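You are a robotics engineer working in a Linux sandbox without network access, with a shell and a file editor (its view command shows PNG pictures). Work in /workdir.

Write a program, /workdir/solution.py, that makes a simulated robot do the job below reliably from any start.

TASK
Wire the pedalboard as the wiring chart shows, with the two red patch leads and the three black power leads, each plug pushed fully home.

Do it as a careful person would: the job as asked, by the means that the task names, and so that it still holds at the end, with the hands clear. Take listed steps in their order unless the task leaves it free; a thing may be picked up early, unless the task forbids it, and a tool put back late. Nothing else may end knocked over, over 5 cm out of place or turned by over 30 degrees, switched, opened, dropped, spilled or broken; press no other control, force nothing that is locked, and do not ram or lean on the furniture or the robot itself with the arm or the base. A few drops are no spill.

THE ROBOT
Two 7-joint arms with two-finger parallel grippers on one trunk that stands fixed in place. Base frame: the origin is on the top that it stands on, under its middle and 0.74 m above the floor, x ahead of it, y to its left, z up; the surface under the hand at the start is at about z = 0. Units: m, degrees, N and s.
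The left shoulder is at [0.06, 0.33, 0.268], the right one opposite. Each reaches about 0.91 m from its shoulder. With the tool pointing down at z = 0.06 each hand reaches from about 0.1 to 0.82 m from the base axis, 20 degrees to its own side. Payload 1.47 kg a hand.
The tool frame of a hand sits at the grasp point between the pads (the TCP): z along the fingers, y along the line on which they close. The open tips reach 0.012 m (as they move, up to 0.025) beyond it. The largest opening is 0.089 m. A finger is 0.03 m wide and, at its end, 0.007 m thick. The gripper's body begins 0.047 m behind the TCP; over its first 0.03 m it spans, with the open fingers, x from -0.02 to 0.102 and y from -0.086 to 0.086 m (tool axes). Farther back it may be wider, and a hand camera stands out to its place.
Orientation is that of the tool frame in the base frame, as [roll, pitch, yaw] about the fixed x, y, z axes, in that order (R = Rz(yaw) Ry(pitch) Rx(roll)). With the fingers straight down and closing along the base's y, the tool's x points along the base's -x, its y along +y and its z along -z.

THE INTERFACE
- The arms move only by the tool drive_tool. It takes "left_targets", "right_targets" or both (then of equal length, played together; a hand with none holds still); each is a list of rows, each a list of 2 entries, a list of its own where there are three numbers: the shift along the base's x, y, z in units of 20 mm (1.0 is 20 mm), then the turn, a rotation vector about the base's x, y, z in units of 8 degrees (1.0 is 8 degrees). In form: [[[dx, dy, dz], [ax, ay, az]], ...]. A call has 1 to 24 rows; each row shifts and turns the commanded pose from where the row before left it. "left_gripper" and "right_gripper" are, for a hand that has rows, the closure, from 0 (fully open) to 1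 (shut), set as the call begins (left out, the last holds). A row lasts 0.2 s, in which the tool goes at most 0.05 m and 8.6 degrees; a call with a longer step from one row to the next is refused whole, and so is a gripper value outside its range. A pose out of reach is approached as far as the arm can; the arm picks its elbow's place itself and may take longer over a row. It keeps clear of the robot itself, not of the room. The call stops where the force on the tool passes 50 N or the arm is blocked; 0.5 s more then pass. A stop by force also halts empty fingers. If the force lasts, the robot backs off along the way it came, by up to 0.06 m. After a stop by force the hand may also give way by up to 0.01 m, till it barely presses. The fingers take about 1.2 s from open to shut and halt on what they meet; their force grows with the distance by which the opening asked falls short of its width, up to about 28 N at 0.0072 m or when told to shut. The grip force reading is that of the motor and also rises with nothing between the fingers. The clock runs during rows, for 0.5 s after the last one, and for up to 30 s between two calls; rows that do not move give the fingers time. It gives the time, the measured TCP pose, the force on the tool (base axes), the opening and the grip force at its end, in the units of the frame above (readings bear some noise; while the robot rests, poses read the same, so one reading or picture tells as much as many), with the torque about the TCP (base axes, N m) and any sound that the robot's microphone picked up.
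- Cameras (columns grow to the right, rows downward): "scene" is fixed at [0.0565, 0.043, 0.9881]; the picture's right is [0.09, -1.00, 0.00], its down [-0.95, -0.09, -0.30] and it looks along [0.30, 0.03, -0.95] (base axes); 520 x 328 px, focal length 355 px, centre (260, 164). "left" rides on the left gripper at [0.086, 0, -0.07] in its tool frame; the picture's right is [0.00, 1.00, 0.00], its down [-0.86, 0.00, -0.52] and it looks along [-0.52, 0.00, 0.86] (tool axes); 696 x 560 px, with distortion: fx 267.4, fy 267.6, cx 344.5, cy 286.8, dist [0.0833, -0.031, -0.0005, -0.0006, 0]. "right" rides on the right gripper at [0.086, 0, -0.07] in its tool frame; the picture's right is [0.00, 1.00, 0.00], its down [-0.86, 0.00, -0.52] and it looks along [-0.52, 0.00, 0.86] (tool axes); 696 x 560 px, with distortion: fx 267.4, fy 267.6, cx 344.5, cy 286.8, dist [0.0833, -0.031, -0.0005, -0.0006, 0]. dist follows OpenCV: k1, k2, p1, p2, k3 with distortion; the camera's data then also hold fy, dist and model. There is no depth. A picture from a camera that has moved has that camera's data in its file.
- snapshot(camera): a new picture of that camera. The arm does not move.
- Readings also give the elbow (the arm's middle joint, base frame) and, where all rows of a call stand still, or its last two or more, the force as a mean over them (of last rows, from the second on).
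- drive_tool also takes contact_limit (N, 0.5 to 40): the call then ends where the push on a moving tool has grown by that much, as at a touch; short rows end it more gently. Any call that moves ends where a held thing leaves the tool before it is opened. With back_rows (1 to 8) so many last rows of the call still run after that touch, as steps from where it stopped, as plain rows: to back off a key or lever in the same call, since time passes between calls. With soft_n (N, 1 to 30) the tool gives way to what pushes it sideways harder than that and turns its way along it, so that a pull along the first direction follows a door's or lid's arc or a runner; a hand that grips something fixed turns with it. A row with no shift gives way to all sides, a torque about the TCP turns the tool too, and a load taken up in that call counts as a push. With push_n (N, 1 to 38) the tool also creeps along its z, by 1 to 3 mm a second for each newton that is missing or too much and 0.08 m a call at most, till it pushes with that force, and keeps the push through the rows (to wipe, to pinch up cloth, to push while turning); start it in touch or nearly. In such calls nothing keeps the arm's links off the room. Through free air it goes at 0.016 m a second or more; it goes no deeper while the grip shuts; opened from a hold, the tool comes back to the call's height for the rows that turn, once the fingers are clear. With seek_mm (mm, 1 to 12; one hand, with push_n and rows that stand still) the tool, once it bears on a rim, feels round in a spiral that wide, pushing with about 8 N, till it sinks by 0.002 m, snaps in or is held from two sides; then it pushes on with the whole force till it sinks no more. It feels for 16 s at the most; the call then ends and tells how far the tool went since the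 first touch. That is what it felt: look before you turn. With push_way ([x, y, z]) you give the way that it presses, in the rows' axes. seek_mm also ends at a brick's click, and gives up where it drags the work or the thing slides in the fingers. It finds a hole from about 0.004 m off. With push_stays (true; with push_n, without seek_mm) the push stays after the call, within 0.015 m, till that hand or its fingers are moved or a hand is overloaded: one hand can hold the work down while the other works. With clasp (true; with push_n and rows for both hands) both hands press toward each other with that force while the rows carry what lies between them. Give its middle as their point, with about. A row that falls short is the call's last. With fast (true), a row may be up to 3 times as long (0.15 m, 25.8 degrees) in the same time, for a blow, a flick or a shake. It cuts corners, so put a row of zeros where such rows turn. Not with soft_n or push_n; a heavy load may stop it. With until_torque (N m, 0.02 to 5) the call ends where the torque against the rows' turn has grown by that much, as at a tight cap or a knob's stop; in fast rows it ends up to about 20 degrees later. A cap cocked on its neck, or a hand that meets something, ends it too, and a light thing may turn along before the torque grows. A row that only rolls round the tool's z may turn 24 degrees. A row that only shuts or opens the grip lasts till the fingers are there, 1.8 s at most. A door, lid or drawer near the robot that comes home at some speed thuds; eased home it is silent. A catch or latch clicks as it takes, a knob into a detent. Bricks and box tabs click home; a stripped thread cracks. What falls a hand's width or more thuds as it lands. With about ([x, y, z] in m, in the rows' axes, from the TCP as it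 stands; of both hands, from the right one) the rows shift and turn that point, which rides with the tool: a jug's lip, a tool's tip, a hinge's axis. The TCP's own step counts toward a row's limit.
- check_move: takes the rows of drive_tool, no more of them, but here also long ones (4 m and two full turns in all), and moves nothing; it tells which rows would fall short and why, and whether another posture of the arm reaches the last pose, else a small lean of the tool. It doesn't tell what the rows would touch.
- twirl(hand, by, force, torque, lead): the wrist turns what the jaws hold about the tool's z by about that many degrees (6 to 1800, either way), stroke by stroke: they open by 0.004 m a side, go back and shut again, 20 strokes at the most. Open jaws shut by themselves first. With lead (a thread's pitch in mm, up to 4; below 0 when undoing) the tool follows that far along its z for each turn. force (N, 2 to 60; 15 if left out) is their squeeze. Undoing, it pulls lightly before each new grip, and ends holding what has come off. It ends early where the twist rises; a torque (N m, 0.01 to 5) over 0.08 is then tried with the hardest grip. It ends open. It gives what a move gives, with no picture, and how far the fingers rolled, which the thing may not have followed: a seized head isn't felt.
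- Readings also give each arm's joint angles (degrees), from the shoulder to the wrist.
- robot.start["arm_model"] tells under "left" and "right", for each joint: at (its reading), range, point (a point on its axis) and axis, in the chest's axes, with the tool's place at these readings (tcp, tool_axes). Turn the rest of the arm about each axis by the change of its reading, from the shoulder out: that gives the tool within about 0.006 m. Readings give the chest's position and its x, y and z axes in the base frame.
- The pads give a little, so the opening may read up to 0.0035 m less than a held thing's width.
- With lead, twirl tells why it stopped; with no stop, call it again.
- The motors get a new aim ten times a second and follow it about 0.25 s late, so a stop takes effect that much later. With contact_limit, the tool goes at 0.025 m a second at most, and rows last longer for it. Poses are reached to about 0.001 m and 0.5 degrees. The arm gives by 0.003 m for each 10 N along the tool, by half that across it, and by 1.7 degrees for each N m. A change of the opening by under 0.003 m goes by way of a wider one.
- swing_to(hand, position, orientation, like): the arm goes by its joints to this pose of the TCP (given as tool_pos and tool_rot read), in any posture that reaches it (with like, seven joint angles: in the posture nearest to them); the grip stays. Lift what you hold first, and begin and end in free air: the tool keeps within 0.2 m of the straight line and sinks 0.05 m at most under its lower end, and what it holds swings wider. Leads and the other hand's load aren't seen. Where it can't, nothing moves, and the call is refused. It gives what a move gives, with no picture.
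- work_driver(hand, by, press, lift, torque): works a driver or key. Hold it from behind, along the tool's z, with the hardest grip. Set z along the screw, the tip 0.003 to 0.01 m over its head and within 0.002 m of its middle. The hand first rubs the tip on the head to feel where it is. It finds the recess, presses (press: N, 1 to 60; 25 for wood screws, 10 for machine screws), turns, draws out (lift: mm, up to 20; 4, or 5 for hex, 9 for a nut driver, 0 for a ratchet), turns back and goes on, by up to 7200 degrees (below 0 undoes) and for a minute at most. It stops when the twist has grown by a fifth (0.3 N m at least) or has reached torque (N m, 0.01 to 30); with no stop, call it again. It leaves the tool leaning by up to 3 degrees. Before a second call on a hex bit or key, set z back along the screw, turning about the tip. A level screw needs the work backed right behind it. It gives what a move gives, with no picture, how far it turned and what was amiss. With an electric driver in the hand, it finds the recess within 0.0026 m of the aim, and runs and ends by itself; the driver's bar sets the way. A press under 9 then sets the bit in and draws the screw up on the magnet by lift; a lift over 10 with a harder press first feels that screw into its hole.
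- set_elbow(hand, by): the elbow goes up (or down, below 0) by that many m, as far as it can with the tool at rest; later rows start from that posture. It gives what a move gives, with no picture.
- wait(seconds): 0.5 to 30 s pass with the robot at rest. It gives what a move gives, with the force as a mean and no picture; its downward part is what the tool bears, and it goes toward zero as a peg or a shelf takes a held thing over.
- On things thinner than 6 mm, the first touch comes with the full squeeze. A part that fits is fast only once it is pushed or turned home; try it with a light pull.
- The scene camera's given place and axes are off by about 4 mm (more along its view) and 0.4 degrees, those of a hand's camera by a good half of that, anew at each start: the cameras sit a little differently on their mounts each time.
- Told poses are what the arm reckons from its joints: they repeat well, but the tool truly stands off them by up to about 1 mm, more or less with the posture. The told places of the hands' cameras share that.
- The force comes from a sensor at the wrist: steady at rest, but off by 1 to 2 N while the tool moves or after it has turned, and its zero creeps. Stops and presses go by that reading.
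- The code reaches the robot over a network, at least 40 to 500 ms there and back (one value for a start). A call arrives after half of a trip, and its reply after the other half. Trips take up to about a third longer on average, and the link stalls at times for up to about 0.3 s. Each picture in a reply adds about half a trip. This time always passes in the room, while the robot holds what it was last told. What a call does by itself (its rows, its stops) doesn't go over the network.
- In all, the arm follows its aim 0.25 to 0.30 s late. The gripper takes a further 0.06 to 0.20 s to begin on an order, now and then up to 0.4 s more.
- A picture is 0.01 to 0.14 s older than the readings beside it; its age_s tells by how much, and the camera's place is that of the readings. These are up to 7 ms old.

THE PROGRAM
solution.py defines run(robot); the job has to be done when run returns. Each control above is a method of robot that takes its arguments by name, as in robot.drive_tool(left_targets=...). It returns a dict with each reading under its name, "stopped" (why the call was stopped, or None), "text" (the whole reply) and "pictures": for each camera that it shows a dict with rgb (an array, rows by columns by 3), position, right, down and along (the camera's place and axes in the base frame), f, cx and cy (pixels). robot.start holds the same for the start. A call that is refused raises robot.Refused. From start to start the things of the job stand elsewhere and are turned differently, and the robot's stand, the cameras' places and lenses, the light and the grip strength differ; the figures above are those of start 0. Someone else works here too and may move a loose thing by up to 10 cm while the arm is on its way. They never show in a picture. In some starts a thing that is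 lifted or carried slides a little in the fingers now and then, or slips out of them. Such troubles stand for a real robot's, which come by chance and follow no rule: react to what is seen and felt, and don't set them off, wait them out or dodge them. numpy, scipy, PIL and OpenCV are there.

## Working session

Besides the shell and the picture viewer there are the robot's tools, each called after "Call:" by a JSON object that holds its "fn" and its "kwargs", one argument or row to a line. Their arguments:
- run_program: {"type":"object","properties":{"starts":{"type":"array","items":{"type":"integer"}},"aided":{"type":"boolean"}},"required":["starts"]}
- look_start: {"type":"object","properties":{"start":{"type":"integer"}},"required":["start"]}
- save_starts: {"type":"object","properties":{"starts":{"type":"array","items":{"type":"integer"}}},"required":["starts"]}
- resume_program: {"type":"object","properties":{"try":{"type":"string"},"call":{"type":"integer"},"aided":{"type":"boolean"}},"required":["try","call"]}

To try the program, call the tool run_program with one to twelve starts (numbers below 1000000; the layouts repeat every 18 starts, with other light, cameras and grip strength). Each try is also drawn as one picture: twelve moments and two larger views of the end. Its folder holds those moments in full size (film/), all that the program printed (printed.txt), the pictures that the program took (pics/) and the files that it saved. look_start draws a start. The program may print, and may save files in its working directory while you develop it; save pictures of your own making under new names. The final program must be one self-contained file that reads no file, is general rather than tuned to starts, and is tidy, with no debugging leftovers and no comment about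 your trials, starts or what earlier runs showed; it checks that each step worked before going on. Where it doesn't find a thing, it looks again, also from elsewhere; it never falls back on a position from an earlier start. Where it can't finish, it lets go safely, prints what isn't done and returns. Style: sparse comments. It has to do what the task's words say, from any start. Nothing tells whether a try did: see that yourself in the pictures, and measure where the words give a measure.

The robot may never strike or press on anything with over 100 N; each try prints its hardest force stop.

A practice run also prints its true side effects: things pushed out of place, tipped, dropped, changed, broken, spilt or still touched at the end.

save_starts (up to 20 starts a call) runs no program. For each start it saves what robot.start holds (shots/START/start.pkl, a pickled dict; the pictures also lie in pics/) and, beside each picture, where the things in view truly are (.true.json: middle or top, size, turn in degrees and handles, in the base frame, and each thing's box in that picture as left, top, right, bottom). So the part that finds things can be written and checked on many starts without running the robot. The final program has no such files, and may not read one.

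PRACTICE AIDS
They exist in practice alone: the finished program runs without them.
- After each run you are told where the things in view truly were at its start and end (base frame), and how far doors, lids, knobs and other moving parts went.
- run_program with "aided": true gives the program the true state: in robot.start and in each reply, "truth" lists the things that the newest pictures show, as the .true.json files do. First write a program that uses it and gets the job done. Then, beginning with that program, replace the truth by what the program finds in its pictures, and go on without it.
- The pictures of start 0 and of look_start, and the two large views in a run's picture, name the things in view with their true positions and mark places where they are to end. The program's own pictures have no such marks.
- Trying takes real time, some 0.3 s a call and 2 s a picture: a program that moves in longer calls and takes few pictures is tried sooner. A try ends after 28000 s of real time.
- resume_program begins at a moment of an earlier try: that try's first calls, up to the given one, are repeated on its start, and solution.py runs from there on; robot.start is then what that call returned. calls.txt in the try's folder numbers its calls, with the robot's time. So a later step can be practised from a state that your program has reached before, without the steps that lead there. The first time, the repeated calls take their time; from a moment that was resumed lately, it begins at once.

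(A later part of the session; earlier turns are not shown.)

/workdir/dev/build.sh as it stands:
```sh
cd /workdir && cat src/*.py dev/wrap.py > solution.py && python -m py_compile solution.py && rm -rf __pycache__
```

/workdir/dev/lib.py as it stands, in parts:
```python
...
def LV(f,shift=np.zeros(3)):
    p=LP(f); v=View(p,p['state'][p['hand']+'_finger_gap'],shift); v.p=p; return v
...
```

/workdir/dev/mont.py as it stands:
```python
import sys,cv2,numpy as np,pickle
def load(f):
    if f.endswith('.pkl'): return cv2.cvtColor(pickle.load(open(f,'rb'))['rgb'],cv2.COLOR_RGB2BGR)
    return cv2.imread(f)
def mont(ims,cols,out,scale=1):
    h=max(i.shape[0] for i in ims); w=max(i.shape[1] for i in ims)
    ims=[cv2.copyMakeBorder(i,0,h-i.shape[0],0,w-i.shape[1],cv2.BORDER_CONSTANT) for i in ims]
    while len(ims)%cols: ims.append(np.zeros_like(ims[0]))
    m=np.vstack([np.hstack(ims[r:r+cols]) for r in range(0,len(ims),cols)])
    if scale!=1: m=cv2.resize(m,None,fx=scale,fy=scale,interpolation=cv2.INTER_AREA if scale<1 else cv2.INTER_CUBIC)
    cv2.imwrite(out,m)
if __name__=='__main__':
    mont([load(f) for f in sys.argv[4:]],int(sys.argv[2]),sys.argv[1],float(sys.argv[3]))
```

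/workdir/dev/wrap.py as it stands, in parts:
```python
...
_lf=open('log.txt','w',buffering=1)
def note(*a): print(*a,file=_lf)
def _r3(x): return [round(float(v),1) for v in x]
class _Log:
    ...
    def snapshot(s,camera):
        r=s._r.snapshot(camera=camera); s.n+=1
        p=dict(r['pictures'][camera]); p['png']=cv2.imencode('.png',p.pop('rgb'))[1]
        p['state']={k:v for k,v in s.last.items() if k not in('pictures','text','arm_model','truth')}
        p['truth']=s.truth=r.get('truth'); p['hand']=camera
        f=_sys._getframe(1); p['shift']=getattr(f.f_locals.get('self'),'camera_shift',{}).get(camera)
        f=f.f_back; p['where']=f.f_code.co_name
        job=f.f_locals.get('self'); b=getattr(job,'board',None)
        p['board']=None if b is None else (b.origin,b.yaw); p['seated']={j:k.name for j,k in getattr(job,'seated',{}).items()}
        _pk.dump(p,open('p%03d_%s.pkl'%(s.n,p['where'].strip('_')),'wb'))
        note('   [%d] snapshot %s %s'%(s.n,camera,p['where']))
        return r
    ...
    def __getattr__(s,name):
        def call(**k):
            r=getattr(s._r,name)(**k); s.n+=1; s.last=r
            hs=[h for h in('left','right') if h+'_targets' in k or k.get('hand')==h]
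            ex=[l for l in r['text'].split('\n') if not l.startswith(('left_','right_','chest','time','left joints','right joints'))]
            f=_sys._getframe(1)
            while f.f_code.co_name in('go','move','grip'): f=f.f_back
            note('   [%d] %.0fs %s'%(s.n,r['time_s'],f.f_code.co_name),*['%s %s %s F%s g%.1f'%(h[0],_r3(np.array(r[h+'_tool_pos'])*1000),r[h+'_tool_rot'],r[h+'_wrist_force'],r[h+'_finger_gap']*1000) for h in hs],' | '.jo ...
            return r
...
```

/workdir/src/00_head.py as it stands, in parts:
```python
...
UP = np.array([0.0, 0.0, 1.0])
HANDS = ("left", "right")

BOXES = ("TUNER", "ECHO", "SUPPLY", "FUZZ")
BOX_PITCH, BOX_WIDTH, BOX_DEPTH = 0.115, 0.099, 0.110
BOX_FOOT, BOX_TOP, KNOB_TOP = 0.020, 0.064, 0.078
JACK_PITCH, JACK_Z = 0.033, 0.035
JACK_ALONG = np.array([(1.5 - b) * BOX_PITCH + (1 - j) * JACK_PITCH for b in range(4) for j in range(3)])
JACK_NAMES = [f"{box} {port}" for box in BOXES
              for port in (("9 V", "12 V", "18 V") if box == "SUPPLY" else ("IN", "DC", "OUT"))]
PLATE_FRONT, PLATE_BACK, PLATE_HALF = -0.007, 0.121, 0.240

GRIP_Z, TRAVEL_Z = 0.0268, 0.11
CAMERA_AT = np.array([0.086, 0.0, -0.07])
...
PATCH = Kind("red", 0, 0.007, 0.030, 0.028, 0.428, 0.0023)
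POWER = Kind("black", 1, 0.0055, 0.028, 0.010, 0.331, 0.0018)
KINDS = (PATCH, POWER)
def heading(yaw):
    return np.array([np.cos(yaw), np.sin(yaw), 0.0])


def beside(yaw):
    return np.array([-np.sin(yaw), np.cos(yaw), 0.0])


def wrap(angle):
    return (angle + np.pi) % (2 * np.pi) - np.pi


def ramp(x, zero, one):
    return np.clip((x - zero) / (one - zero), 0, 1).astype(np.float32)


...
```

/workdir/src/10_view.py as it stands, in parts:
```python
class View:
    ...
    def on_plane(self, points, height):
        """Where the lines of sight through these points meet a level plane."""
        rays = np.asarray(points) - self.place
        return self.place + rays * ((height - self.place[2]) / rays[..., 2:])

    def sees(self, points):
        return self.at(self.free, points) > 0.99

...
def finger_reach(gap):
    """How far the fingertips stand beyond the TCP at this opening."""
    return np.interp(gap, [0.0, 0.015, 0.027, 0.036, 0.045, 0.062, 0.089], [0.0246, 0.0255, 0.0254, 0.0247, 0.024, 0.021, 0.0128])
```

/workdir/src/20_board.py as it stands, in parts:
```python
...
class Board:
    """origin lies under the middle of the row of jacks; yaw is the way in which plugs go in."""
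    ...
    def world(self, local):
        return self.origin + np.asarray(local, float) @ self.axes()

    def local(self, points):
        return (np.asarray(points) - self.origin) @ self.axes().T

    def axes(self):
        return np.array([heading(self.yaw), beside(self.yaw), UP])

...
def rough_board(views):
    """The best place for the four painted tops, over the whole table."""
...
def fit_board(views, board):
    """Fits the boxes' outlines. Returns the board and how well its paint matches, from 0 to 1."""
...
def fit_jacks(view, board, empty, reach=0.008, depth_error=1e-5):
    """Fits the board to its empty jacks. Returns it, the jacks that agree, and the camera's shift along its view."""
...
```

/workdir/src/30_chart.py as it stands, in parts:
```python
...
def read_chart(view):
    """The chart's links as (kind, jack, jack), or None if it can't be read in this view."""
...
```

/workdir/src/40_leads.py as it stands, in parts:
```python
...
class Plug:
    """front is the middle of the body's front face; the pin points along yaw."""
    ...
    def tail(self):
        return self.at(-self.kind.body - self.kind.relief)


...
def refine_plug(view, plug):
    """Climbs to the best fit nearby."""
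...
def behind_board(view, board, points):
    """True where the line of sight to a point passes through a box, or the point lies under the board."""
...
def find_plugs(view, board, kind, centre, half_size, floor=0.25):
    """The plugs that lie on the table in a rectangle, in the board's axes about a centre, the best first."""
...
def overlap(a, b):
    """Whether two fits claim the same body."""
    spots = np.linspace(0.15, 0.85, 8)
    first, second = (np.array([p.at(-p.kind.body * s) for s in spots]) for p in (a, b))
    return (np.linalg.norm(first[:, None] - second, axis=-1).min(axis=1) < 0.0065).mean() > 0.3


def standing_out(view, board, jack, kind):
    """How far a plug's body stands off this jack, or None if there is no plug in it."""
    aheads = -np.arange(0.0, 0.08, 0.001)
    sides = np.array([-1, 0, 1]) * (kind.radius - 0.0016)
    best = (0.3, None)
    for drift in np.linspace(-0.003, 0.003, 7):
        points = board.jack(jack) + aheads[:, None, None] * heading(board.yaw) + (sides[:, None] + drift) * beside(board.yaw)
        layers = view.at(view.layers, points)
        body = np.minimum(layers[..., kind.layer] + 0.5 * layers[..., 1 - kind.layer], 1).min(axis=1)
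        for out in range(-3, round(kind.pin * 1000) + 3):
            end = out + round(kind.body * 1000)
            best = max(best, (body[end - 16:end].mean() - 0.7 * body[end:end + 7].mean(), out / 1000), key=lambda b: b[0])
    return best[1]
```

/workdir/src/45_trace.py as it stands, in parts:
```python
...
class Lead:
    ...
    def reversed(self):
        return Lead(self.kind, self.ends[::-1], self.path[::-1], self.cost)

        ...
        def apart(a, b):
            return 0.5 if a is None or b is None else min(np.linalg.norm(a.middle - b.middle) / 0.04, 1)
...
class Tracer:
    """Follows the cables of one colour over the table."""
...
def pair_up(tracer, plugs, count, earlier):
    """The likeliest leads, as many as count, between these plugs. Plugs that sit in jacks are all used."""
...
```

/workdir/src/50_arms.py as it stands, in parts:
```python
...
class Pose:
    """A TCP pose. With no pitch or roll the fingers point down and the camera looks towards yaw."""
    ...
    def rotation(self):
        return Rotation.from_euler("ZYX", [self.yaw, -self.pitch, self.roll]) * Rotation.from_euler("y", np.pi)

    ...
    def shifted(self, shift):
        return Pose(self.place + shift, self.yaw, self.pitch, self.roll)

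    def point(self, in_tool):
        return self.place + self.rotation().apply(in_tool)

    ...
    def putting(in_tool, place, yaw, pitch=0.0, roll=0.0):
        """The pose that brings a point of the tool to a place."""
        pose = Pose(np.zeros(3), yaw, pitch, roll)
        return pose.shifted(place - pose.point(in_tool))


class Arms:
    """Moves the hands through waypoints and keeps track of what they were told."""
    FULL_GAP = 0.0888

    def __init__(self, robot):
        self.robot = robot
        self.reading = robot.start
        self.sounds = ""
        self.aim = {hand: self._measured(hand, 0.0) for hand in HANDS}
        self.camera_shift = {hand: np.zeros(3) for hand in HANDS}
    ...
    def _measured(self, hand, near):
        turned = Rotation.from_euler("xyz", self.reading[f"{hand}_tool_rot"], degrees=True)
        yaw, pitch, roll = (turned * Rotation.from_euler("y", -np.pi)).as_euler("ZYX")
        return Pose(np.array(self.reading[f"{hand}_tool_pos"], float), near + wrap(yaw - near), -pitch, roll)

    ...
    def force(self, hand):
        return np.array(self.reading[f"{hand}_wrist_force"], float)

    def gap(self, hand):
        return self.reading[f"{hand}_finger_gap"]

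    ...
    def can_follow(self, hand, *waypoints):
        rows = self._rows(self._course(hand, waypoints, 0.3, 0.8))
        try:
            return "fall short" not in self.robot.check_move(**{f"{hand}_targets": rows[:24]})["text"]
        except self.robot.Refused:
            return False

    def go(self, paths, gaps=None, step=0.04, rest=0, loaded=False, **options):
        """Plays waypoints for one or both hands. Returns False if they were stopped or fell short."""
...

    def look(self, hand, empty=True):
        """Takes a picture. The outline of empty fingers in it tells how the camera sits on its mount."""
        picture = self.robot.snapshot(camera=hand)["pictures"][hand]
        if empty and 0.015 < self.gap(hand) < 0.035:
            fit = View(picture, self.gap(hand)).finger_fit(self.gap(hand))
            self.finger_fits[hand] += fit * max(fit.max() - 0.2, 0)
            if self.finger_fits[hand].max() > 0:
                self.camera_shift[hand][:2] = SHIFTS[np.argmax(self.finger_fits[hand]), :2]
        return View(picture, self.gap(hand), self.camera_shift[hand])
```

```bash
cd /workdir && cp -r src src_v1 && python - <<'E'
import re
p='src/00_head.py'; s=open(p).read()
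s=s.replace('''HANDS = ("left", "right")
''','''SIDES = {"left": 1, "right": -1}
HANDS = tuple(SIDES)
''')
s=s.replace("GRIP_Z, TRAVEL_Z = 0.0268, 0.11","GRIP_Z, TRAVEL_Z = 0.0262, 0.11")
open(p,'w').write(s)

p='src/50_arms.py'; s=open(p).read()
s=s.replace('''    def point(self, in_tool):''','''    def turned(self, yaw=0.0, pitch=0.0):
        return Pose(self.place, self.yaw + yaw, self.pitch + pitch, self.roll)

    def point(self, in_tool):''')
s=s.replace('''class Arms:
''','''def from_shoulder(hand, pose):
    return pose.place[:2] - [0.06, SIDES[hand] * 0.33]


def wrist_turn(hand, pose):
    """How far a pose turns the hand outward from the line of its arm."""
    x, y = from_shoulder(hand, pose)
    return SIDES[hand] * (pose.yaw - np.arctan2(y, x))


def wound(hand, pose):
    """The same pose, with its yaw taken within the wrist's range."""
    return pose.turned(-SIDES[hand] * 2 * np.pi * np.floor((wrist_turn(hand, pose) + 0.9) / (2 * np.pi)))


def strain(hand, pose):
    turn = wrist_turn(hand, wound(hand, pose))
    return max(-turn, turn - 4.4, 0)


class Arms:
''')
s=s.replace('''    def look(self, hand, empty=True):''','''    def twisted(self, hand):
        """Whether the arm has gone over into a posture unlike the one it began in."""
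        change = np.subtract(self.reading[f"{hand}_joint angles"], self.robot.start[f"{hand}_joint angles"])
        return abs(change[0]) > 110 or abs(change[2]) > 90 or abs(change[4]) > 90 or abs(change[6]) > 140

    def swing(self, hand, pose):
        try:
            self.reading = self.robot.swing_to(hand=hand, position=pose.place.tolist(), like=self.robot.start[f"{hand}_joint angles"],
                                               orientation=pose.rotation().as_euler("xyz", degrees=True).tolist())
            self.aim[hand] = self._measured(hand, pose.yaw)
        except self.robot.Refused as refusal:
            print(f"The {hand} arm keeps its posture:", refusal)

    def look(self, hand, empty=True):''')
open(p,'w').write(s)
E
cat > src/55_grasp.py <<'E'


AGAINST_BOARD = 10


@dataclass
class Grip:
    """The hand comes down at the first pose, slides through the others and shuts at the last.

    back is how far the TCP then stands behind the plug's front or, on a cable, behind its tail."""
    poses: list
    opening: float
    back: float
    risk: float


def on_table(place, yaw, opening, roll=0.0):
    """The pose with the fingertips on either side of a place, just above the table."""
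    height = 0.0008 + (opening / 2 + 0.007) * abs(np.sin(roll))
    return Pose.putting([0, 0, finger_reach(opening)], place * [1, 1, 0] + height * UP, yaw, 0.0, roll)


def hits_board(board, seated, poses, opening):
    """Whether the hand, coming down to one of these poses, would touch the board or a plug in it."""
    profile = [(0, 0), (0.007, 0), (0.007, 0.019), (0.013, 0.022), (0.013, 0.035), (0.024, 0.048), (0.034, 0.061), (0.045, 0.075)]
    hull = [(x, side * (opening / 2 + out), finger_reach(opening) - up)
            for x in (-0.015, 0, 0.015) for side in (-1, 1) for out, up in profile]
    hull += [(x, y, -0.047 if x < 0.04 else -0.055) for x in np.linspace(-0.02, 0.102, 6) for y in (-0.045, 0, 0.045)]
    x, y, z = board.local(np.concatenate([pose.point(np.array(hull)) for pose in poses])).T
    blocks = [(PLATE_FRONT, PLATE_BACK, 0, PLATE_HALF, BOX_FOOT), (0, BOX_DEPTH, 0, 0.223, BOX_TOP), (0.012, BOX_DEPTH, 0, 0.21, KNOB_TOP)]
    blocks += [(-0.046, 0, JACK_ALONG[jack], 0.006, JACK_Z + 0.007) for jack in seated]
    margin = 0.0025
    return any(((x > near - margin) & (x < far + margin) & (abs(y - middle) < half + margin) & (z < top + margin)).any()
               for near, far, middle, half, top in blocks)


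def clutter(view, place, yaw, radius, opening, reach):
    """What lies in the fingers' way beside a round thing, mm by mm along it. A cable across one finger adds up to about 2."""
    sight = place * [1, 1, 0] - view.place
    inner = radius * np.hypot(1, (sight @ beside(yaw)) / sight[2]) + 0.0022
    across = np.arange(inner, opening / 2 + 0.0085, 0.001)
    across = np.r_[-across, across][:, None]
    along = np.arange(-reach, reach + 1)[:, None, None] / 1000
    points = place * [1, 1, 0] + radius * UP + along * heading(yaw) + across * beside(yaw)
    return (ramp(view.at(view.layers, points)[..., 2], 0.45, 0.8) * view.sees(points)).sum(axis=1) / 18


def leaning_ways(place, yaw, radius, opening):
    """Ways to end upright with a plug between the fingers: at once, or leaning at first and pushing it aside."""
    yield [on_table(place, yaw, opening)]
    for lean, side in itertools.product(np.radians((8, 15, 22)), (1, -1)):
        if (opening + 0.007) * np.sin(lean) < 2 * radius - 0.002:
            aside = -side * (0.004 + 0.065 * np.sin(lean)) * beside(yaw)
            yield [on_table(place + share * aside, yaw, opening, side * lean * (1 - share)) for share in (0, 0.5, 1)]


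def times_near(place, places, reach):
    return sum(np.linalg.norm((place - other)[:2]) < reach for other in places)


def plug_grip(view, board, seated, plug, tried):
    """The least hindered grip on a plug that lies on the table. Cables across it are ploughed away along its axis."""
    grips = []
    for back, slack in itertools.product((0.019, 0.024, 0.029), (0.011, 0.005)):
        place, opening = plug.at(-back), 2 * plug.kind.radius + slack
        lane = clutter(view, place, plug.yaw, plug.kind.radius, opening, 80)
        for poses in leaning_ways(place, plug.yaw, plug.kind.radius, opening):
            if hits_board(board, seated, poses, opening):
                continue
            for entry in range(-50, 61, 5):
                shift = entry / 1000 * heading(plug.yaw)
                under = lane[entry + 64:entry + 97].sum()
                swept = lane[min(entry, 0) + 64:max(entry, 0) + 97].sum()
                risk = min(under, 4) + 0.06 * min(swept, 15) + 0.005 * abs(entry) + 0.1 * (entry < 0) + 1.2 * abs(poses[0].roll)
                risk += 25 * (back - 0.019) + 0.1 * (slack < 0.01) + 0.7 * times_near(place + shift, tried, 0.009)
                lead_in = [poses[0].shifted(share * shift) for share in (1, 0.5)] if entry else []
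                grips.append(Grip(lead_in + poses, opening, back, risk))
    for grip in sorted(grips, key=lambda grip: grip.risk):
        if not hits_board(board, seated, grip.poses[:2], grip.opening):
            return grip
    return Grip([], 0.0, 0.0, AGAINST_BOARD)


def cable_grip(view, board, seated, lead, tried):
    """The least hindered grip on a lead's cable, near its first end."""
    grips = []
    for k in range(6, min(len(lead.path) - 8, 60)):
        way = lead.path[k - 3] - lead.path[k + 3]
        pose = on_table(lead.path[k], np.arctan2(way[1], way[0]), 0.016)
        stretch = lead.path[k - 3:k + 4]
        shown = (view.at(view.layers, stretch)[:, lead.kind.layer] * view.sees(stretch) * ~behind_board(view, board, stretch)).mean()
        risk = clutter(view, pose.place, pose.yaw, 0.0035, 0.016, 16).sum() + 4 * max(0.6 - shown, 0) + 7 * k * TRACE_STEP
        risk += AGAINST_BOARD * hits_board(board, seated, [pose], 0.02) + times_near(pose.place, tried, 0.015)
        grips.append(Grip([pose], 0.016, k * TRACE_STEP, risk))
    return min(grips, key=lambda grip: grip.risk)


def free_place(view, board, lead, start, ahead):
    """Where to take a hand, which holds a lead so far behind its first plug's middle, so that the plug will lie clear."""
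    anchor = lead.ends[1]
    length = lead.kind.cable - ahead + lead.kind.body / 2
    stiff = ramp(ahead, 0.13, 0.05)
    old = start.place + ahead * heading(start.yaw) if ahead < 0.03 else lead.path[0]
    patch = np.array([(x, y) for x in np.linspace(-0.03, 0.03, 31) for y in np.linspace(-0.028, 0.028, 29)])
    places = []
    for way, distance, turn in itertools.product(np.arange(0, 6.28, 0.393), (0.02, 0.05, 0.08, 0.11, 0.15, 0.2), (0, -0.6, 0.6)):
        pose = Pose(start.place + distance * heading(way), start.yaw + turn)
        trail = stiff * heading(pose.yaw) + (1 - stiff) * (old - pose.place) / np.linalg.norm(old - pose.place)
        yaw = np.arctan2(trail[1], trail[0])
        middle = (pose.place + ahead * heading(yaw)) * [1, 1, 0]
        points = middle + patch[:, :1] * heading(yaw) + patch[:, 1:] * beside(yaw)
        cost = 25 * view.at(view.layers, points, 0.3)[:, 2].mean() + 5 * distance + 0.3 * abs(turn)
        if ahead > 0.03:
            cost += 20 * max(heading(way) @ heading(start.yaw) - 0.3 * stiff, 0) + 2 * (np.linalg.norm((middle - old)[:2]) < 0.04)
        for point, clear in ((middle, 0.09), (pose.place, 0.075)):
            x, y, _ = board.local(point)
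            cost += 100 * (max(x + clear, 0) + max(-x - 0.28, 0) + max(abs(y) - 0.28, 0) + max(0.16 - np.hypot(*point[:2]), 0))
        if anchor is not None:
            stretch = np.linalg.norm((pose.place - anchor.tail)[:2]) - length
            cost += 10 * max(stretch, 0) if anchor.jack is None else 300 * max(stretch + 0.05, 0)
        places.append((cost, pose))
    return min(places, key=lambda place: place[0])[1]
E
cat > src/57_plan.py <<'E'


def loop_path(kind, a, b):
    """About where a lead lies once it joins these jacks, in the board's axes."""
    left, right = sorted(JACK_ALONG[[a, b]])
    depth = 0.054 + (kind.cable - right + left) / 2
    corners = [(0, left), (0.04 - depth, left), (-depth, left + 0.04), (-depth, right - 0.04), (0.04 - depth, right), (0, right)]
    return np.concatenate([np.linspace(start, end, 20) for start, end in zip(corners, corners[1:])])


def cover(paths, place):
    """From 0 to 1: how likely one of these cables is to lie over a plug at this place."""
    return max((ramp(np.linalg.norm(path - place[:2], axis=1).min(), 0.045, 0.02) for path in paths), default=0.0)


def first_step(board, lead, link, loops):
    """The best way to begin a link with this lead: its cost, the lead with the end to take first in front, and that end's jack."""
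    steps = []
    for way, (jack, mate) in itertools.product((lead, lead.reversed()), (link[1:], link[:0:-1])):
        here, there = board.local([end.middle for end in way.ends])[:, :2]
        tails = np.array([(-0.04, JACK_ALONG[jack]), (-0.04, JACK_ALONG[mate])])
        crossed = (here[1] - there[1]) * (tails[0, 1] - tails[1, 1]) < 0
        drag = max(np.linalg.norm(tails[0] - there) - 0.95 * lead.kind.cable, 0)
        left_at = there if drag < 0.02 else board.local(way.path[-min(round(drag / TRACE_STEP) - 4, len(way.path))])
        stub = np.linspace((0, JACK_ALONG[jack]), (-0.08, JACK_ALONG[jack]), 9)
        cost = 1.5 * crossed + 3 * drag + np.linalg.norm(tails - [here, there], axis=1).sum()
        steps.append((cost + cover(loops + [stub], left_at) + 3 * (there[0] - here[0]), way, jack))
    return min(steps, key=lambda step: step[0])


def plan_order(board, leads, links, loops, hindrances):
    """The lead and jack to go on with, chosen so that finished loops will cover few of the loose plugs."""
    count = range(len(leads))
    places = [board.local([end.middle for end in lead.ends]) for lead in leads]
    steps = {(k, link): first_step(board, leads[k], link, loops) for k in count for link in links if link[0] is leads[k].kind}
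    covers = {(k, link): sum(cover([loop_path(*link)], place) for place in places[k]) for k in count for link in links}

    def cost(chosen, order):
        total = hindrances[order[0]] + sum(steps[k, chosen[k]][0] for k in count)
        total += sum(1.5 * rank * places[k][:, 0].max() for rank, k in enumerate(order))
        return total + sum(1.5 * covers[later, chosen[sooner]] for sooner, later in itertools.combinations(order, 2))

    choices = [chosen for chosen in itertools.permutations(links, len(leads)) if all((k, chosen[k]) in steps for k in count)]
    chosen, order = min(itertools.product(choices, itertools.permutations(count)), key=lambda plan: cost(*plan))
    note("plan", [(leads[k].kind.name, np.round(places[k][:, :2].ravel() * 1000).astype(int).tolist(), chosen[k][1:]) for k in order], round(cost(chosen, order), 2), [round(float(covers[b, chosen[a]]), 1) for a, b in itertools.combinations(order, 2)])
    return steps[order[0], chosen[order[0]]][1:]
E
cat > src/60_job.py <<'E'


class Setback(Exception):
    """A step didn't work; the job goes on from a new look."""


class Job:
    LOOK_GAP = 0.022
    PARK = {hand: Pose(np.array([0.21, side * 0.36, 0.48]), side * 1.0) for hand, side in SIDES.items()}

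    def __init__(self, robot):
        self.arms = Arms(robot)
        self.hand = "right"
        self.board = None
        self.links = []
        self.seated = {}
        self.leads = []
        self.views = []
        self.held = None
        self.entries = []
        self.attempts = []

    # Moving

    def move(self, *waypoints, **options):
        if not self.arms.move(self.hand, *waypoints, **options):
            raise Setback(f"the {self.hand} hand didn't get there: {self.arms.reading['stopped']}")

    def way_to(self, goal):
        """Waypoints that stay above everything on the table."""
        start = self.arms.aim[self.hand]
        return [pose.shifted(UP * (TRAVEL_Z - pose.place[2])) for pose in (start, goal) if pose.place[2] < TRAVEL_Z - 0.003] + [goal]

    def park(self):
        goal = self.PARK[self.hand]
        if np.linalg.norm(self.arms.aim[self.hand].place - goal.place) > 0.02:
            if not self.arms.move(self.hand, *self.way_to(goal), gap=self.LOOK_GAP, step=0.047) or self.arms.twisted(self.hand):
                self.arms.swing(self.hand, goal)

    def use(self, hand):
        if hand != self.hand:
            self.park()
            self.hand = hand

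    def look_from(self, place, yaw, pitch, either_hand=True):
        pose = Pose.putting(CAMERA_AT, np.array(place), yaw, np.radians(pitch))
        if either_hand:
            self.use(min(HANDS, key=lambda hand: strain(hand, pose) + 0.15 * (hand != self.hand)))
        self.arms.move(self.hand, *self.way_to(wound(self.hand, pose)), gap=self.LOOK_GAP, step=0.047)
        return self.arms.look(self.hand)

    def choose_hand(self, grip, goal):
        """Takes up a hand that can make this grip and then reach the goal."""
        def effort(hand):
            start, end = wound(hand, grip.poses[0]), wound(hand, goal)
            reach = sum(np.linalg.norm(from_shoulder(hand, pose)) + 3 * strain(hand, pose) for pose in (start, end))
            return reach + abs(end.yaw - start.yaw) + 0.1 * (hand != self.hand)

        for hand in sorted(HANDS, key=effort):
            self.use(hand)
            start, end = wound(hand, grip.poses[0]), wound(hand, goal)
            raised = [pose.shifted(UP * (TRAVEL_Z - pose.place[2])) for pose in (start, end)]
            if self.arms.can_follow(hand, *self.way_to(start), *raised, end):
                return
        raise Setback("a lead is out of reach")

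    # Looking

    def find_board(self):
        views = []
        for place, pitch in (([0.30, 0, 0.46], -8), ([0.26, 0.12, 0.46], -14), ([0.26, -0.15, 0.46], -14), ([0.36, 0, 0.5], 0)):
            views.append(self.look_from(place, 0.0, pitch))
            board, match = fit_board(views, rough_board(views))
            if match > 0.64:
                self.board = board
                return
        raise Setback("the pedalboard wasn't found")

    def read_links(self):
        for place, pitch in (([-0.04, 0, 0.335], 46), ([-0.08, 0, 0.30], 48), ([0.0, 0, 0.36], 38), ([-0.05, 0.06, 0.34], 46),
                             ([-0.05, -0.06, 0.34], 46), ([-0.13, 0, 0.34], 46)):
            self.links = read_chart(self.look_from(self.board.world(place), self.board.yaw, pitch)) or []
            if self.links:
                return
        raise Setback("the wiring chart couldn't be read")

    def set_camera(self):
        """The fingers' outline tells how the camera sits across its view, the length of the row of jacks how it sits along it."""
        self.look_from(self.board.world([-0.17, 0, 0.25]), self.board.yaw, -15, either_hand=False)
        for place in ([-0.17, 0, 0.21], [-0.2, 0.02, 0.23]):
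            view = self.look_from(self.board.world(place), self.board.yaw, 15, either_hand=False)
            board, jacks, depth = fit_jacks(view, fit_board([view], self.board)[0], self.empty_jacks(), 0.012, 0.004)
            if len(jacks) >= 7:
                self.board = board
                self.arms.camera_shift[self.hand][2] += depth
                note("camera", self.hand, np.round(self.arms.camera_shift[self.hand] * 1000, 1), jacks)
                return

    def prepare(self):
        self.arms.go({hand: [self.arms.aim[hand].shifted(0.1 * UP)] for hand in HANDS}, dict.fromkeys(HANDS, self.LOOK_GAP))
        self.hand = "left"
        self.use("right")
        self.find_board()
        self.read_links()
        for hand in sorted(HANDS, key=lambda hand: hand != self.hand):
            self.use(hand)
            self.set_camera()

    def empty_jacks(self):
        return [jack for jack in range(12) if jack not in self.seated]

    def open_links(self):
        return [(kind, a, b) for kind, a, b in self.links if a not in self.seated or b not in self.seated]

    def overview(self):
        """A view of the board and the table before it, with the board fitted to it."""
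        for _ in range(3):
            view = self.look_from(self.board.world([-0.055, 0, 0.34]), self.board.yaw, -25)
            board, match = fit_board([view], self.board)
            if match < 0.64 or board.apart(self.board) > 0.012:
                self.find_board()
                continue
            self.board = board
            return view
        raise Setback("the pedalboard isn't where it was")

    def find_leads(self):
        """The leads that aren't wired yet, from as many views as it takes to see both ends of each."""
        loose = {kind: [] for kind in KINDS}
        for extra in ([], [(-0.11, 0.17), (-0.11, -0.17)]):
            self.views += [self.look_from(self.board.world([*place, 0.32]), self.board.yaw, -25) for place in extra]
            leads = []
            for kind in KINDS:
                links = [jacks for of, *jacks in self.open_links() if of is kind]
                if not links:
                    continue
                for view in self.views[-len(extra):]:
                    loose[kind] += [plug for plug in find_plugs(view, self.board, kind, self.board.world([-0.14, 0, 0]), (0.28, 0.46), 0.35)
                                    if not self.is_seated(view, plug)]
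                plugs = [self.plug_in(jack) for jacks in links for jack in jacks if jack in self.seated]
                for plug in sorted(loose[kind], key=lambda plug: -plug.score):
                    if len(plugs) < 2 * len(links) + 2 and not any(overlap(plug, other) for other in plugs if other.jack is None):
                        plugs.append(plug)
                earlier = [lead for lead in self.leads if lead.kind is kind]
                leads += pair_up(Tracer(self.views, self.board, kind), plugs, len(links), earlier)
            if len(leads) == len(self.open_links()) and all(end is not None for lead in leads for end in lead.ends):
                break
        self.leads = leads
        for lead in leads: note("lead", lead.kind.name, round(lead.cost, 1), *[None if e is None else (e.jack, np.round(self.board.local(e.middle)[:2] * 1000).tolist(), round(np.degrees(e.yaw - self.board.yaw)), round(e.score, 2)) for e in lead.ends])

    def plug_in(self, jack):
        return Plug(self.seated[jack], self.board.jack(jack), self.board.yaw, 1.0, jack)

    def is_seated(self, view, plug):
        """Whether what looks like a plug on the table is one in a jack."""
        raised = view.on_plane(plug.middle, JACK_Z)
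        return any(np.linalg.norm(raised - self.plug_in(jack).at(-0.02)) < 0.014 for jack in self.seated)

    def nearest_view(self, place):
        return min(self.views, key=lambda view: np.linalg.norm(view.place - place) + (not view.sees(place)))

    # Planning

    def grip_for(self, plug, view=None):
        return plug_grip(view or self.nearest_view(plug.middle), self.board, self.seated, plug, self.entries)

    def hindrance(self, plug):
        if plug is None or times_near(plug.middle, self.attempts, 0.015) >= 3:
            return AGAINST_BOARD
        return 0.0 if plug.jack is not None else self.grip_for(plug).risk

    def next_move(self):
        """The lead to work on, with the end to take in front, and that end's jack: None if the end has to be drawn clear first."""
        halves = [lead for lead in self.leads if any(end is not None and end.jack is not None for end in lead.ends)]
        leads = halves[:1] or self.leads
        if not leads:
            raise Setback("no lead was found")
        hindrances = [[self.hindrance(end) for end in lead.ends] for lead in leads]
        note("hindrances", np.round(hindrances, 2).tolist())
        for lead, (first, second) in zip(leads, hindrances):
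            if max(first, second) >= AGAINST_BOARD:
                return lead if first > second else lead.reversed(), None
        if halves:
            lead = halves[0] if halves[0].ends[0].jack is None else halves[0].reversed()
            taken = lead.ends[1].jack
            return lead, next(a + b - taken for _, a, b in self.links if taken in (a, b))
        loops = [loop_path(*link) for link in self.links if link not in self.open_links()]
        return plan_order(self.board, leads, self.open_links(), loops, np.minimum(hindrances, 1.5).sum(axis=1) / 2)

    # Handling

    def come_down(self, grip):
        """Sets the fingers down, slides them into place and shuts them. Returns the pose they shut in."""
        turns = wound(self.hand, grip.poses[0]).yaw - grip.poses[0].yaw
        first, *others = (pose.turned(turns) for pose in grip.poses)
        self.entries.append(first.place)
        self.move(*self.way_to(first.shifted(0.02 * UP)), gap=grip.opening)
        self.arms.move(self.hand, first, step=0.004, contact_limit=4)
        if self.arms.pose(self.hand).place[2] > first.place[2] + 0.0014:
            raise Setback("a finger came down on something")
        if others:
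            self.move(*others, step=0.005, contact_limit=8)
        self.arms.grip(self.hand, 0.0)
        return self.arms.pose(self.hand)

    def pick_up(self, lead, goal):
        """Lifts a lead's first plug with a hand that can also take it to the goal. Returns the grip."""
        plug = lead.ends[0]
        self.attempts.append(plug.middle)
        self.choose_hand(self.grip_for(plug), goal)
        view = self.look_from(plug.middle * [1, 1, 0] + 0.22 * UP, plug.yaw, -25, either_hand=False)
        near = [p for p in find_plugs(view, self.board, plug.kind, plug.middle, (0.03, 0.03)) + [refine_plug(view, plug)]
                if np.linalg.norm(p.middle - plug.middle) < 0.009 and abs(wrap(p.yaw - plug.yaw)) < 0.3 and p.score > 0.3]
        if not near:
            raise Setback("the plug has moved")
        seen = max(near, key=lambda p: p.score)
        grip = self.grip_for(seen, view)
        if grip.risk >= AGAINST_BOARD:
            raise Setback("the plug lies against the board")
        note("hover", np.round((seen.middle - plug.middle) * 1000, 1), round(np.degrees(wrap(seen.yaw - plug.yaw)), 1), round(seen.score, 2), "back", grip.back, "open", grip.opening, "entry", round(1000 * (grip.poses[0].place - grip.poses[-1].place) @ heading(seen.yaw)), "roll", round(np.degrees(grip.poses[0].roll)), "risk", round(grip.risk, 2))
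        pose = self.come_down(grip)
        self.check_hold(plug.kind)
        self.held = lead, pose
        # Rising backward with the pin down sheds any cable that lies on it.
        back = -0.012 * heading(pose.yaw)
        self.move(pose.shifted(0.04 * UP + back), pose.shifted((TRAVEL_Z - GRIP_Z) * UP + 2 * back).turned(pitch=-0.4), step=0.02, loaded=True)
        self.check_hold(plug.kind)
        return grip

    def holds(self, kind):
        return abs(self.arms.gap(self.hand) - 2 * kind.radius) < 0.0018

    def check_hold(self, kind):
        if not self.holds(kind):
            raise Setback("the plug isn't held")

    def home_pose(self, kind, jack, back):
        """The pose in which a plug, held as it was picked up, is fully home."""
        place = self.board.jack(jack) - back * heading(self.board.yaw) + (GRIP_Z - kind.radius) * UP
        return wound(self.hand, Pose(place, self.board.yaw))

    def sight_jack(self, jack, side):
        """Goes to beside the jack and fits the board there."""
        here = self.arms.aim[self.hand]
        detour = [here.shifted(-max(self.board.local(here.place)[0] + 0.05, 0) * heading(self.board.yaw))]
        for offset in (0.03 * side, -0.03 * side):
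            pose = Pose(self.board.world([-0.04, JACK_ALONG[jack] + offset, 0.12]), self.board.yaw, np.radians(10))
            self.move(*detour, wound(self.hand, pose), step=0.03, loaded=True)
            detour = []
            view = self.arms.look(self.hand, empty=False)
            board, jacks, _ = fit_jacks(view, self.board, self.empty_jacks())
            note("jacks", jack, jacks, np.round(self.board.local(board.jack(jack)) * 1000 - np.array([0, JACK_ALONG[jack], JACK_Z]) * 1000, 1), round(np.degrees(board.yaw - self.board.yaw), 2))
            if len(jacks) >= 3 or (jack in jacks and board.apart(self.board) < 0.004):
                self.board = board
                return
        board, match = fit_board([view], self.board)
        note("outline", round(match, 2), round(board.apart(self.board), 4))
        if match < 0.6 or board.apart(self.board) > 0.005:
            raise Setback(f"the jack {JACK_NAMES[jack]} wasn't seen")

    def depth(self, home):
        return (self.arms.pose(self.hand).place - home.place) @ heading(home.yaw)

    def push_home(self, kind, home, zero, limit=20):
        """Pushes in short steps, giving way sideways, and then eases off. Returns whether the plug snapped in."""
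        arms, hand, way = self.arms, self.hand, heading(home.yaw)
        for _ in range(30):
            load = arms.force(hand) - zero
            push, depth = -load @ way, self.depth(home)
            sideways = load + push * way
            note("push", np.round((arms.pose(hand).place - home.place) @ self.board.axes().T * 1000, 1), np.round(load @ self.board.axes().T, 1))
            if "snap" in arms.sounds or push > (13 if depth < -0.6 * kind.pin else limit) or depth > 0.008:
                break
            advance = 0.002 if push > 3 or abs(depth + kind.pin) < 0.004 or depth > -0.005 else 0.004
            give = sideways * 0.00018 * (np.linalg.norm(sideways) > 1.5)
            arms.move(hand, arms.aim[hand].shifted(advance * way + give), loaded=True)
        arms.move(hand, arms.aim[hand].shifted(sideways * 0.00015 - max(push, 0) * 0.0004 * way), loaded=True)
        return "snap" in arms.sounds

    def insert(self, kind, jack, back):
        """Brings the held plug before its jack and pushes it home; after a miss the hand feels for the hole."""
        arms, hand = self.arms, self.hand
        home = self.home_pose(kind, jack, back)
        way = heading(home.yaw)
        ready = home.shifted(-(kind.pin + 0.006) * way)
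        self.move(ready.shifted(0.025 * UP - 0.006 * way), ready, step=0.015, rest=1, loaded=True)
        for feel in (False, True):
            self.check_hold(kind)
            zero, arms.sounds = arms.force(hand), ""
            if feel:
                arms.move(hand, ready.shifted(0.004 * way), loaded=True)
                arms.move(hand, arms.aim[hand], push_n=8, seek_mm=5, push_way=way.tolist(), loaded=True)
            if self.push_home(kind, home, zero):
                return
            if self.depth(home) > -0.6 * kind.pin:
                # The pin is in, so the plug has slid or is cocked in the fingers: take it anew.
                arms.grip(hand, 2 * kind.radius + 0.006)
                arms.move(hand, arms.aim[hand].shifted(-0.005 * way), loaded=True)
                arms.grip(hand, 0.0)
                if self.holds(kind) and self.push_home(kind, home, zero):
                    return
            self.move(ready.shifted(-0.004 * way), ready, step=0.005, rest=1, loaded=True)
        raise Setback(f"the plug didn't go into {JACK_NAMES[jack]}")

    def let_go(self, opening):
        self.arms.grip(self.hand, opening)
        self.held = None
        self.arms.move(self.hand, self.arms.aim[self.hand].shifted(0.03 * UP), step=0.015)

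    def plug(self, lead, jack):
        grip = self.pick_up(lead, self.home_pose(lead.kind, jack, 0.02))
        self.sight_jack(jack, 1 if self.board.local(lead.ends[1].middle)[1] > JACK_ALONG[jack] else -1)
        self.check_hold(lead.kind)
        self.insert(lead.kind, jack, grip.back)
        self.seated[jack] = lead.kind
        self.let_go(2 * lead.kind.radius + 0.01)

    def draw_out(self, lead):
        """Takes a lead by its cable and lays its first end down in a clear place."""
        view = self.nearest_view(lead.path[20])
        grip = cable_grip(view, self.board, self.seated, lead, self.entries)
        if grip.risk >= AGAINST_BOARD:
            raise Setback("a cable is out of reach")
        goal = free_place(view, self.board, lead, grip.poses[0], grip.back + lead.kind.relief + lead.kind.body / 2)
        note("draw out", np.round(self.board.local(grip.poses[0].place) * 1000), round(np.degrees(grip.poses[0].yaw - self.board.yaw)), "back", round(grip.back, 3), "risk", round(grip.risk, 2), "to", np.round(self.board.local(goal.place) * 1000), round(np.degrees(goal.yaw - self.board.yaw)))
        self.choose_hand(grip, goal)
        start = self.come_down(grip)
        if self.arms.gap(self.hand) < 0.001:
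            raise Setback("the cable isn't held")
        goal = Pose(goal.place, start.yaw + wrap(goal.yaw - start.yaw))
        lift = (0.03 + 0.2 * grip.back) * UP
        self.arms.move(self.hand, start.shifted(lift), goal.shifted(lift), goal.shifted(0.006 * UP), step=0.005, contact_limit=6, loaded=True)
        self.let_go(0.02)
        self.arms.move(self.hand, self.arms.aim[self.hand].shifted(0.06 * UP), gap=0.06, step=0.005, contact_limit=5)

    def recover(self):
        """Lays a held plug down in a clear place, or lets go where the hand is, and lifts the hand clear."""
        if self.held is not None and self.arms.gap(self.hand) > 0.006:
            lead, start = self.held
            goal = free_place(self.nearest_view(start.place), self.board, lead, start, 0.005)
            self.arms.move(self.hand, *self.way_to(goal.shifted(0.025 * UP)), step=0.03, loaded=True)
            self.arms.move(self.hand, goal.shifted(0.001 * UP), step=0.004, contact_limit=4)
        self.let_go(max(self.arms.gap(self.hand) + 0.006, 0.016))
        if self.arms.twisted(self.hand):
            self.park()

    def reseat(self, jack, out):
        """Grips the plug in a jack and pushes it home. If the fingers find none, the jack counts as empty."""
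        kind = self.seated[jack]
        self.use(min(HANDS, key=lambda hand: wrist_turn(hand, Pose(self.board.jack(jack), self.board.yaw)) < 0.2))
        self.sight_jack(jack, -np.sign(JACK_ALONG[jack]))
        home = self.home_pose(kind, jack, 0.021)
        start = home.shifted(-out * heading(home.yaw))
        self.move(*self.way_to(start.shifted(0.025 * UP)), gap=2 * kind.radius + 0.01)
        self.move(start, step=0.004, contact_limit=5)
        self.arms.grip(self.hand, 0.0)
        self.arms.sounds = ""
        if self.arms.gap(self.hand) < 0.006:
            del self.seated[jack]
        else:
            self.push_home(kind, home, self.arms.force(self.hand), 14)
        self.let_go(2 * kind.radius + 0.01)

    def loose_plugs(self):
        """Looks down on the row from close by. Returns the jacks whose plugs don't seem home, with how far they stand out."""
        loose = {}
        for side in (1, -1):
            view = self.look_from(self.board.world([-0.03, side * 0.11, 0.24]), self.board.yaw, -25)
            board = fit_board([view], self.board)[0]
            for jack, kind in self.seated.items():
                out = standing_out(view, board, jack, kind) if side * JACK_ALONG[jack] > 0 else 0.0
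                if side * JACK_ALONG[jack] > 0: note("stands", jack, out)
                if out is None or out > 0.0045:
                    loose[jack] = out or 0.003
        return loose

    def step(self):
        self.find_leads()
        lead, jack = self.next_move()
        note("MOVE", lead.kind.name, jack, None if lead.ends[0] is None else np.round(self.board.local(lead.ends[0].middle)[:2] * 1000))
        if jack is None:
            self.draw_out(lead)
        else:
            self.plug(lead, jack)

    def wire(self):
        self.prepare()
        pushed = set()
        for _ in range(36):
            self.views = [self.overview()]
            note("standing", {j: standing_out(self.views[0], self.board, j, k) for j, k in self.seated.items()})
            try:
                if self.open_links():
                    self.step()
                    continue
                loose = {jack: out for jack, out in self.loose_plugs().items() if jack not in pushed}
                if not loose:
                    return
                for jack, out in loose.items():
                    self.reseat(jack, out)
                    pushed.add(jack)
            except Setback as setback:
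                print("Trying again:", setback)
                note("SETBACK", setback)
                self.recover()


def run(robot):
    job = Job(robot)
    try:
        job.wire()
    except (Setback, robot.Refused) as trouble:
        print("Stopped:", trouble)
        job.recover()
    job.park()
    for kind, a, b in job.open_links():
        print(f"Not done: the {kind.name} lead from {JACK_NAMES[a]} to {JACK_NAMES[b]}")
E
python - <<'E'
p='/workdir/dev/wrap.py'; s=open(p).read()
s=s.replace("""'%s %s %s F%s g%.1f'%(h[0],_r3(np.array(r[h+'_tool_pos'])*1000),r[h+'_tool_rot'],r[h+'_wrist_force'],r[h+'_finger_gap']*1000)""","""'%s %s %s J%s F%s g%.1f'%(h[0],_r3(np.array(r[h+'_tool_pos'])*1000),r[h+'_tool_rot'],str([round(j) for j in r[h+'_joint angles']]).replace(' ',''),r[h+'_wrist_force'],r[h+'_finger_gap']*1000)""")
s=s.replace("f=f.f_back; p['where']=f.f_code.co_name","f=f.f_back\n        if f.f_code.co_name=='look_from': f=f.f_back\n        if f.f_code.co_name=='<listcomp>': f=f.f_back\n        p['where']=f.f_code.co_name")
open(p,'w').write(s)
p='/workdir/dev/lib.py'; s=open(p).read()
if 'def note' not in s: s+='def note(*a): print(*a)\n'
open(p,'w').write(s)
E
sh dev/build.sh
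cat > /tmp/plan.py <<'E'
exec(open('/workdir/dev/lib.py').read())
class FA: pass
for f in sorted(glob.glob('runs/005_start*/p006*')):
    v=LV(f); t=[t for t in v.p['truth'] if t['name']=='pedalboard'][0]; yaw=np.radians(t['yaw']+90)
    B=Board((np.array(t['centre'])-0.057*heading(yaw))*[1,1,0],yaw); B=fit_board([v],B)[0]
    J=Job.__new__(Job); J.board=B; J.seated={}; J.leads=[]; J.views=[v]; J.entries=[]; J.attempts=[]
    J.links=[(POWER,1,6),(POWER,4,8),(POWER,7,10),(PATCH,2,9),(PATCH,3,11)]
    J.look_from=lambda *a,**k: v
    print('== layout',int(f.split('start')[1].split('/')[0])%18)
    n=note; note=lambda *a:None
    t=time.time(); J.find_leads(); note=n; t1=time.time()
    lead,jack=J.next_move()
    gs=[(np.round(B.local(e.middle)[:2]*1000).astype(int).tolist(),g) for l in J.leads for e in l.ends if e is not None for g in [J.grip_for(e)] if g.risk>0.2]
    print('  special',[(p,round(g.risk,2),g.back,round(g.opening,3),g.poses and (round(1000*(g.poses[0].place-g.poses[-1].place)@heading(g.poses[0].yaw)),round(np.degrees(g.poses[0].roll)))) for p,g in gs])
    print('  ->',lead.kind.name,jack,lead.ends[0] and np.round(B.local(lead.ends[0].middle)*1000),'%.1f %.1f s'%(t1-t,time.time()-t1))
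E
python /tmp/plan.py 2>&1 | cut -c1-420
```

```text
== layout 1
hindrances [[0.0, 0.0], [0.0, 0.0], [0.0, 0.0], [0.0, 0.0], [0.7300000190734863, 0.0]]
plan [('black', [-112, 121, -80, -241], (7, 10)), ('black', [-54, 75, 22, -290], (4, 8)), ('red', [-131, -256, -68, 203], (3, 11)), ('red', [-179, -165, -120, 295], (2, 9)), ('black', [-236, -120, -233, 250], (1, 6))] -0.68 [0.0, 0.0, 0.4, 0.0, 0.0, 0.0, 0.0, 0.0, 0.0, 0.0]
  special [([-54, 75], np.float32(0.73), 0.019, 0.022, (40, 0))]
  -> black 10 [ -80. -241.    6.] 3.4 0.9 s
== layout 2
hindrances [[0.0, 0.0], [0.0, 0.08], [0.0, 0.1], [0.0, 0.0], [0.17, 0.0]]
plan [('black', [-40, 131, -91, -238], (4, 8)), ('black', [-159, -108, -63, 248], (1, 6)), ('red', [-133, -223, -97, 241], (2, 9)), ('red', [-208, -235, -175, 229], (3, 11)), ('black', [-244, -212, -199, 155], (7, 10))] -1.53 [0.0, 0.0, 0.0, 0.0, 0.0, 0.0, 0.0, 0.0, 0.0, 0.0]
  special []
  -> black 4 [-40. 131.   6.] 4.3 1.0 s
== layout 3
hindrances [[0.0, 0.0], [0.0, 0.0], [0.0, 0.10000000149011612], [0.0, 0.0], [0.0, 0.0]]
plan [('black', [-184, 262, -137, -113], (1, 6)), ('black', [-51, -297, -70, 80], (4, 8)), ('red', [-86, 209, -106, -265], (2, 9)), ('red', [-167, -332, -271, 112], (3, 11)), ('black', [-233, -212, -212, 165], (7, 10))] -0.74 [0.0, 0.3, 0.0, 0.0, 0.0, 0.0, 0.0, 0.0, 0.0, 0.0]
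  special []
  -> black 6 [-137. -113.    6.] 3.9 0.9 s
== layout 5
hindrances [[0.9800000190734863, 0.0], [0.0, 0.0], [0.0, 0.0], [0.0, 0.5799999833106995], [0.0, 0.0]]
plan [('black', [-59, -167, -302, 10], (1, 6)), ('black', [-128, 312, -118, -65], (4, 8)), ('red', [-94, -182, -94, 292], (2, 9)), ('red', [-181, 155, -85, -308], (3, 11)), ('black', [-232, 222, -222, -155], (7, 10))] -1.3 [0.0, 0.0, 0.0, 0.0, 0.0, 0.0, 0.0, 0.0, 0.0, 0.0]
  special [([-94, -182], np.float32(0.98), 0.019, 0.019, (-45, 0)), ([-118, -65], np.float32(0.58), 0.019, 0.016, (-30, 0))]
  -> black 6 [ -59. -167.    6.] 3.7 0.8 s
== layout 6
hindrances [[0.0, 0.0], [0.0, 0.0], [0.0, 0.0], [0.1, 0.95], [0.0, 10.0]]
  special [([-60, -153], np.float32(0.95), 0.019, 0.016, (45, 0)), ([-21, -70], 10, 0.0, 0.0, [])]
  -> black None [-21. -70.   6.] 3.9 0.8 s
== layout 7
hindrances [[0.10999999940395355, 0.009999999776482582], [0.0, 0.0], [0.0, 0.0], [0.0, 0.0], [0.9399999976158142, 0.0]]
plan [('black', [-123, -220, -68, 140], (7, 10)), ('black', [-142, 50, -21, -301], (4, 8)), ('red', [-68, -299, -100, 164], (2, 9)), ('red', [-116, -372, -237, 75], (3, 11)), ('black', [-200, -211, -155, 154], (1, 6))] -0.96 [0.0, 0.0, 0.0, 0.0, 0.0, 0.0, 0.0, 0.0, 0.0, 0.0]
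  special [([-142, 50], np.float32(0.94), 0.019, 0.016, (-50, 0))]
  -> black 7 [-68. 140.   6.] 5.4 2.0 s
== layout 9
hindrances [[0.0, 0.0], [0.0, 0.77], [0.27, 3.96], [0.0, 0.0], [0.0, 0.89]]
plan [('black', [-69, 214, -116, -157], (4, 8)), ('black', [-37, 182, -34, -191], (7, 10)), ('red', [-34, -336, -91, 128], (3, 11)), ('red', [-156, 157, -125, -311], (2, 9)), ('black', [-173, -323, -206, 48], (1, 6))] -0.25 [0.0, 0.0, 0.0, 0.0, 0.0, 0.0, 0.0, 0.0, 0.0, 0.0]
  special [([-91, 128], np.float32(0.77), 0.019, 0.025, (-50, 0)), ([-37, 182], np.float64(0.27), 0.019, 0.016, (0, -8)), ([-34, -191], np.float64(3.96), 0.029, 0.016, (-50, 8)), ([-116, -157], np.float32(0.89), 0.024, 0.016, (-50, 0))]
  -> black 4 [-69. 214.   6.] 2.8 0.6 s
== layout 11
hindrances [[0.03, 0.15], [0.0, 0.0], [0.0, 0.1], [0.0, 0.64], [0.31, 0.1]]
plan [('black', [-28, 224, -59, -148], (7, 10)), ('black', [-35, -320, -51, 51], (4, 8)), ('red', [-145, -295, -98, 170], (3, 11)), ('black', [-178, -271, -229, 96], (1, 6)), ('red', [-232, 279, -183, -185], (2, 9))] -0.79 [0.0, 0.0, 0.0, 0.0, 0.0, 0.0, 0.0, 0.0, 0.0, 0.0]
  special [([-51, 51], np.float32(0.64), 0.019, 0.016, (40, 0)), ([-28, 224], np.float64(0.31), 0.019, 0.022, (0, -15))]
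  -> black 7 [-28. 224.   6.] 2.9 0.6 s
== layout 12
hindrances [[0.0, 0.0], [0.0, 0.0], [0.0, 0.1], [0.17, 0.27], [0.0, 0.0]]
plan [('black', [-103, 249, -103, -126], (4, 8)), ('red', [-75, 186, -93, -285], (2, 9)), ('black', [-37, 182, -34, -193], (1, 6)), ('red', [-147, -185, -139, 287], (3, 11)), ('black', [-239, 242, -196, -132], (7, 10))] -0.18 [0.0, 0.0, 0.0, 0.0, 0.1, 0.0, 0.0, 0.0, 0.0, 0.0]
  special [([-34, -193], np.float64(0.27), 0.019, 0.016, (0, 8))]
  -> black 4 [-103.  249.    6.] 3.4 0.9 s
== layout 14
hindrances [[0.0, 0.0], [0.0, 0.0], [0.0, 0.0], [0.0, 0.0], [0.6899999976158142, 0.0]]
plan [('black', [-65, -208, -56, 171], (4, 8)), ('black', [-50, -51, -104, 321], (1, 6)), ('red', [-139, 236, -129, -236], (2, 9)), ('red', [-173, -159, -178, 316], (3, 11)), ('black', [-242, 213, -232, -165], (7, 10))] -0.71 [0.2, 0.0, 0.0, 0.0, 0.0, 0.0, 0.0, 0.0, 0.0, 0.0]
  special [([-50, -51], np.float32(0.69), 0.019, 0.022, (-20, 0))]
  -> black 4 [-56. 171.   6.] 3.5 0.6 s
== layout 15
hindrances [[0.0, 0.0], [0.0, 0.01], [0.0, 0.0], [0.0, 0.0], [0.17, 10.0]]
  special []
  -> black None None 7.6 0.7 s
== layout 16
hindrances [[0.0, 0.0], [0.0, 0.0], [0.1, 0.0], [2.92, 0.0], [0.0, 0.67]]
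plan [('black', [-57, -183, -35, 192], (4, 8)), ('black', [-48, 203, -126, -151], (1, 6)), ('red', [-79, 234, -96, -233], (2, 9)), ('red', [-166, 296, -161, -168], (3, 11)), ('black', [-181, -47, -118, 311], (7, 10))] 0.28 [0.0, 0.0, 0.0, 0.4, 0.0, 0.0, 0.0, 0.0, 0.0, 0.0]
  special [([-48, 203], np.float32(2.92), 0.029, 0.016, (0, 0)), ([-35, 192], np.float64(0.67), 0.024, 0.016, (-10, -8))]
  -> black 4 [-35. 192.   6.] 3.6 0.7 s
```

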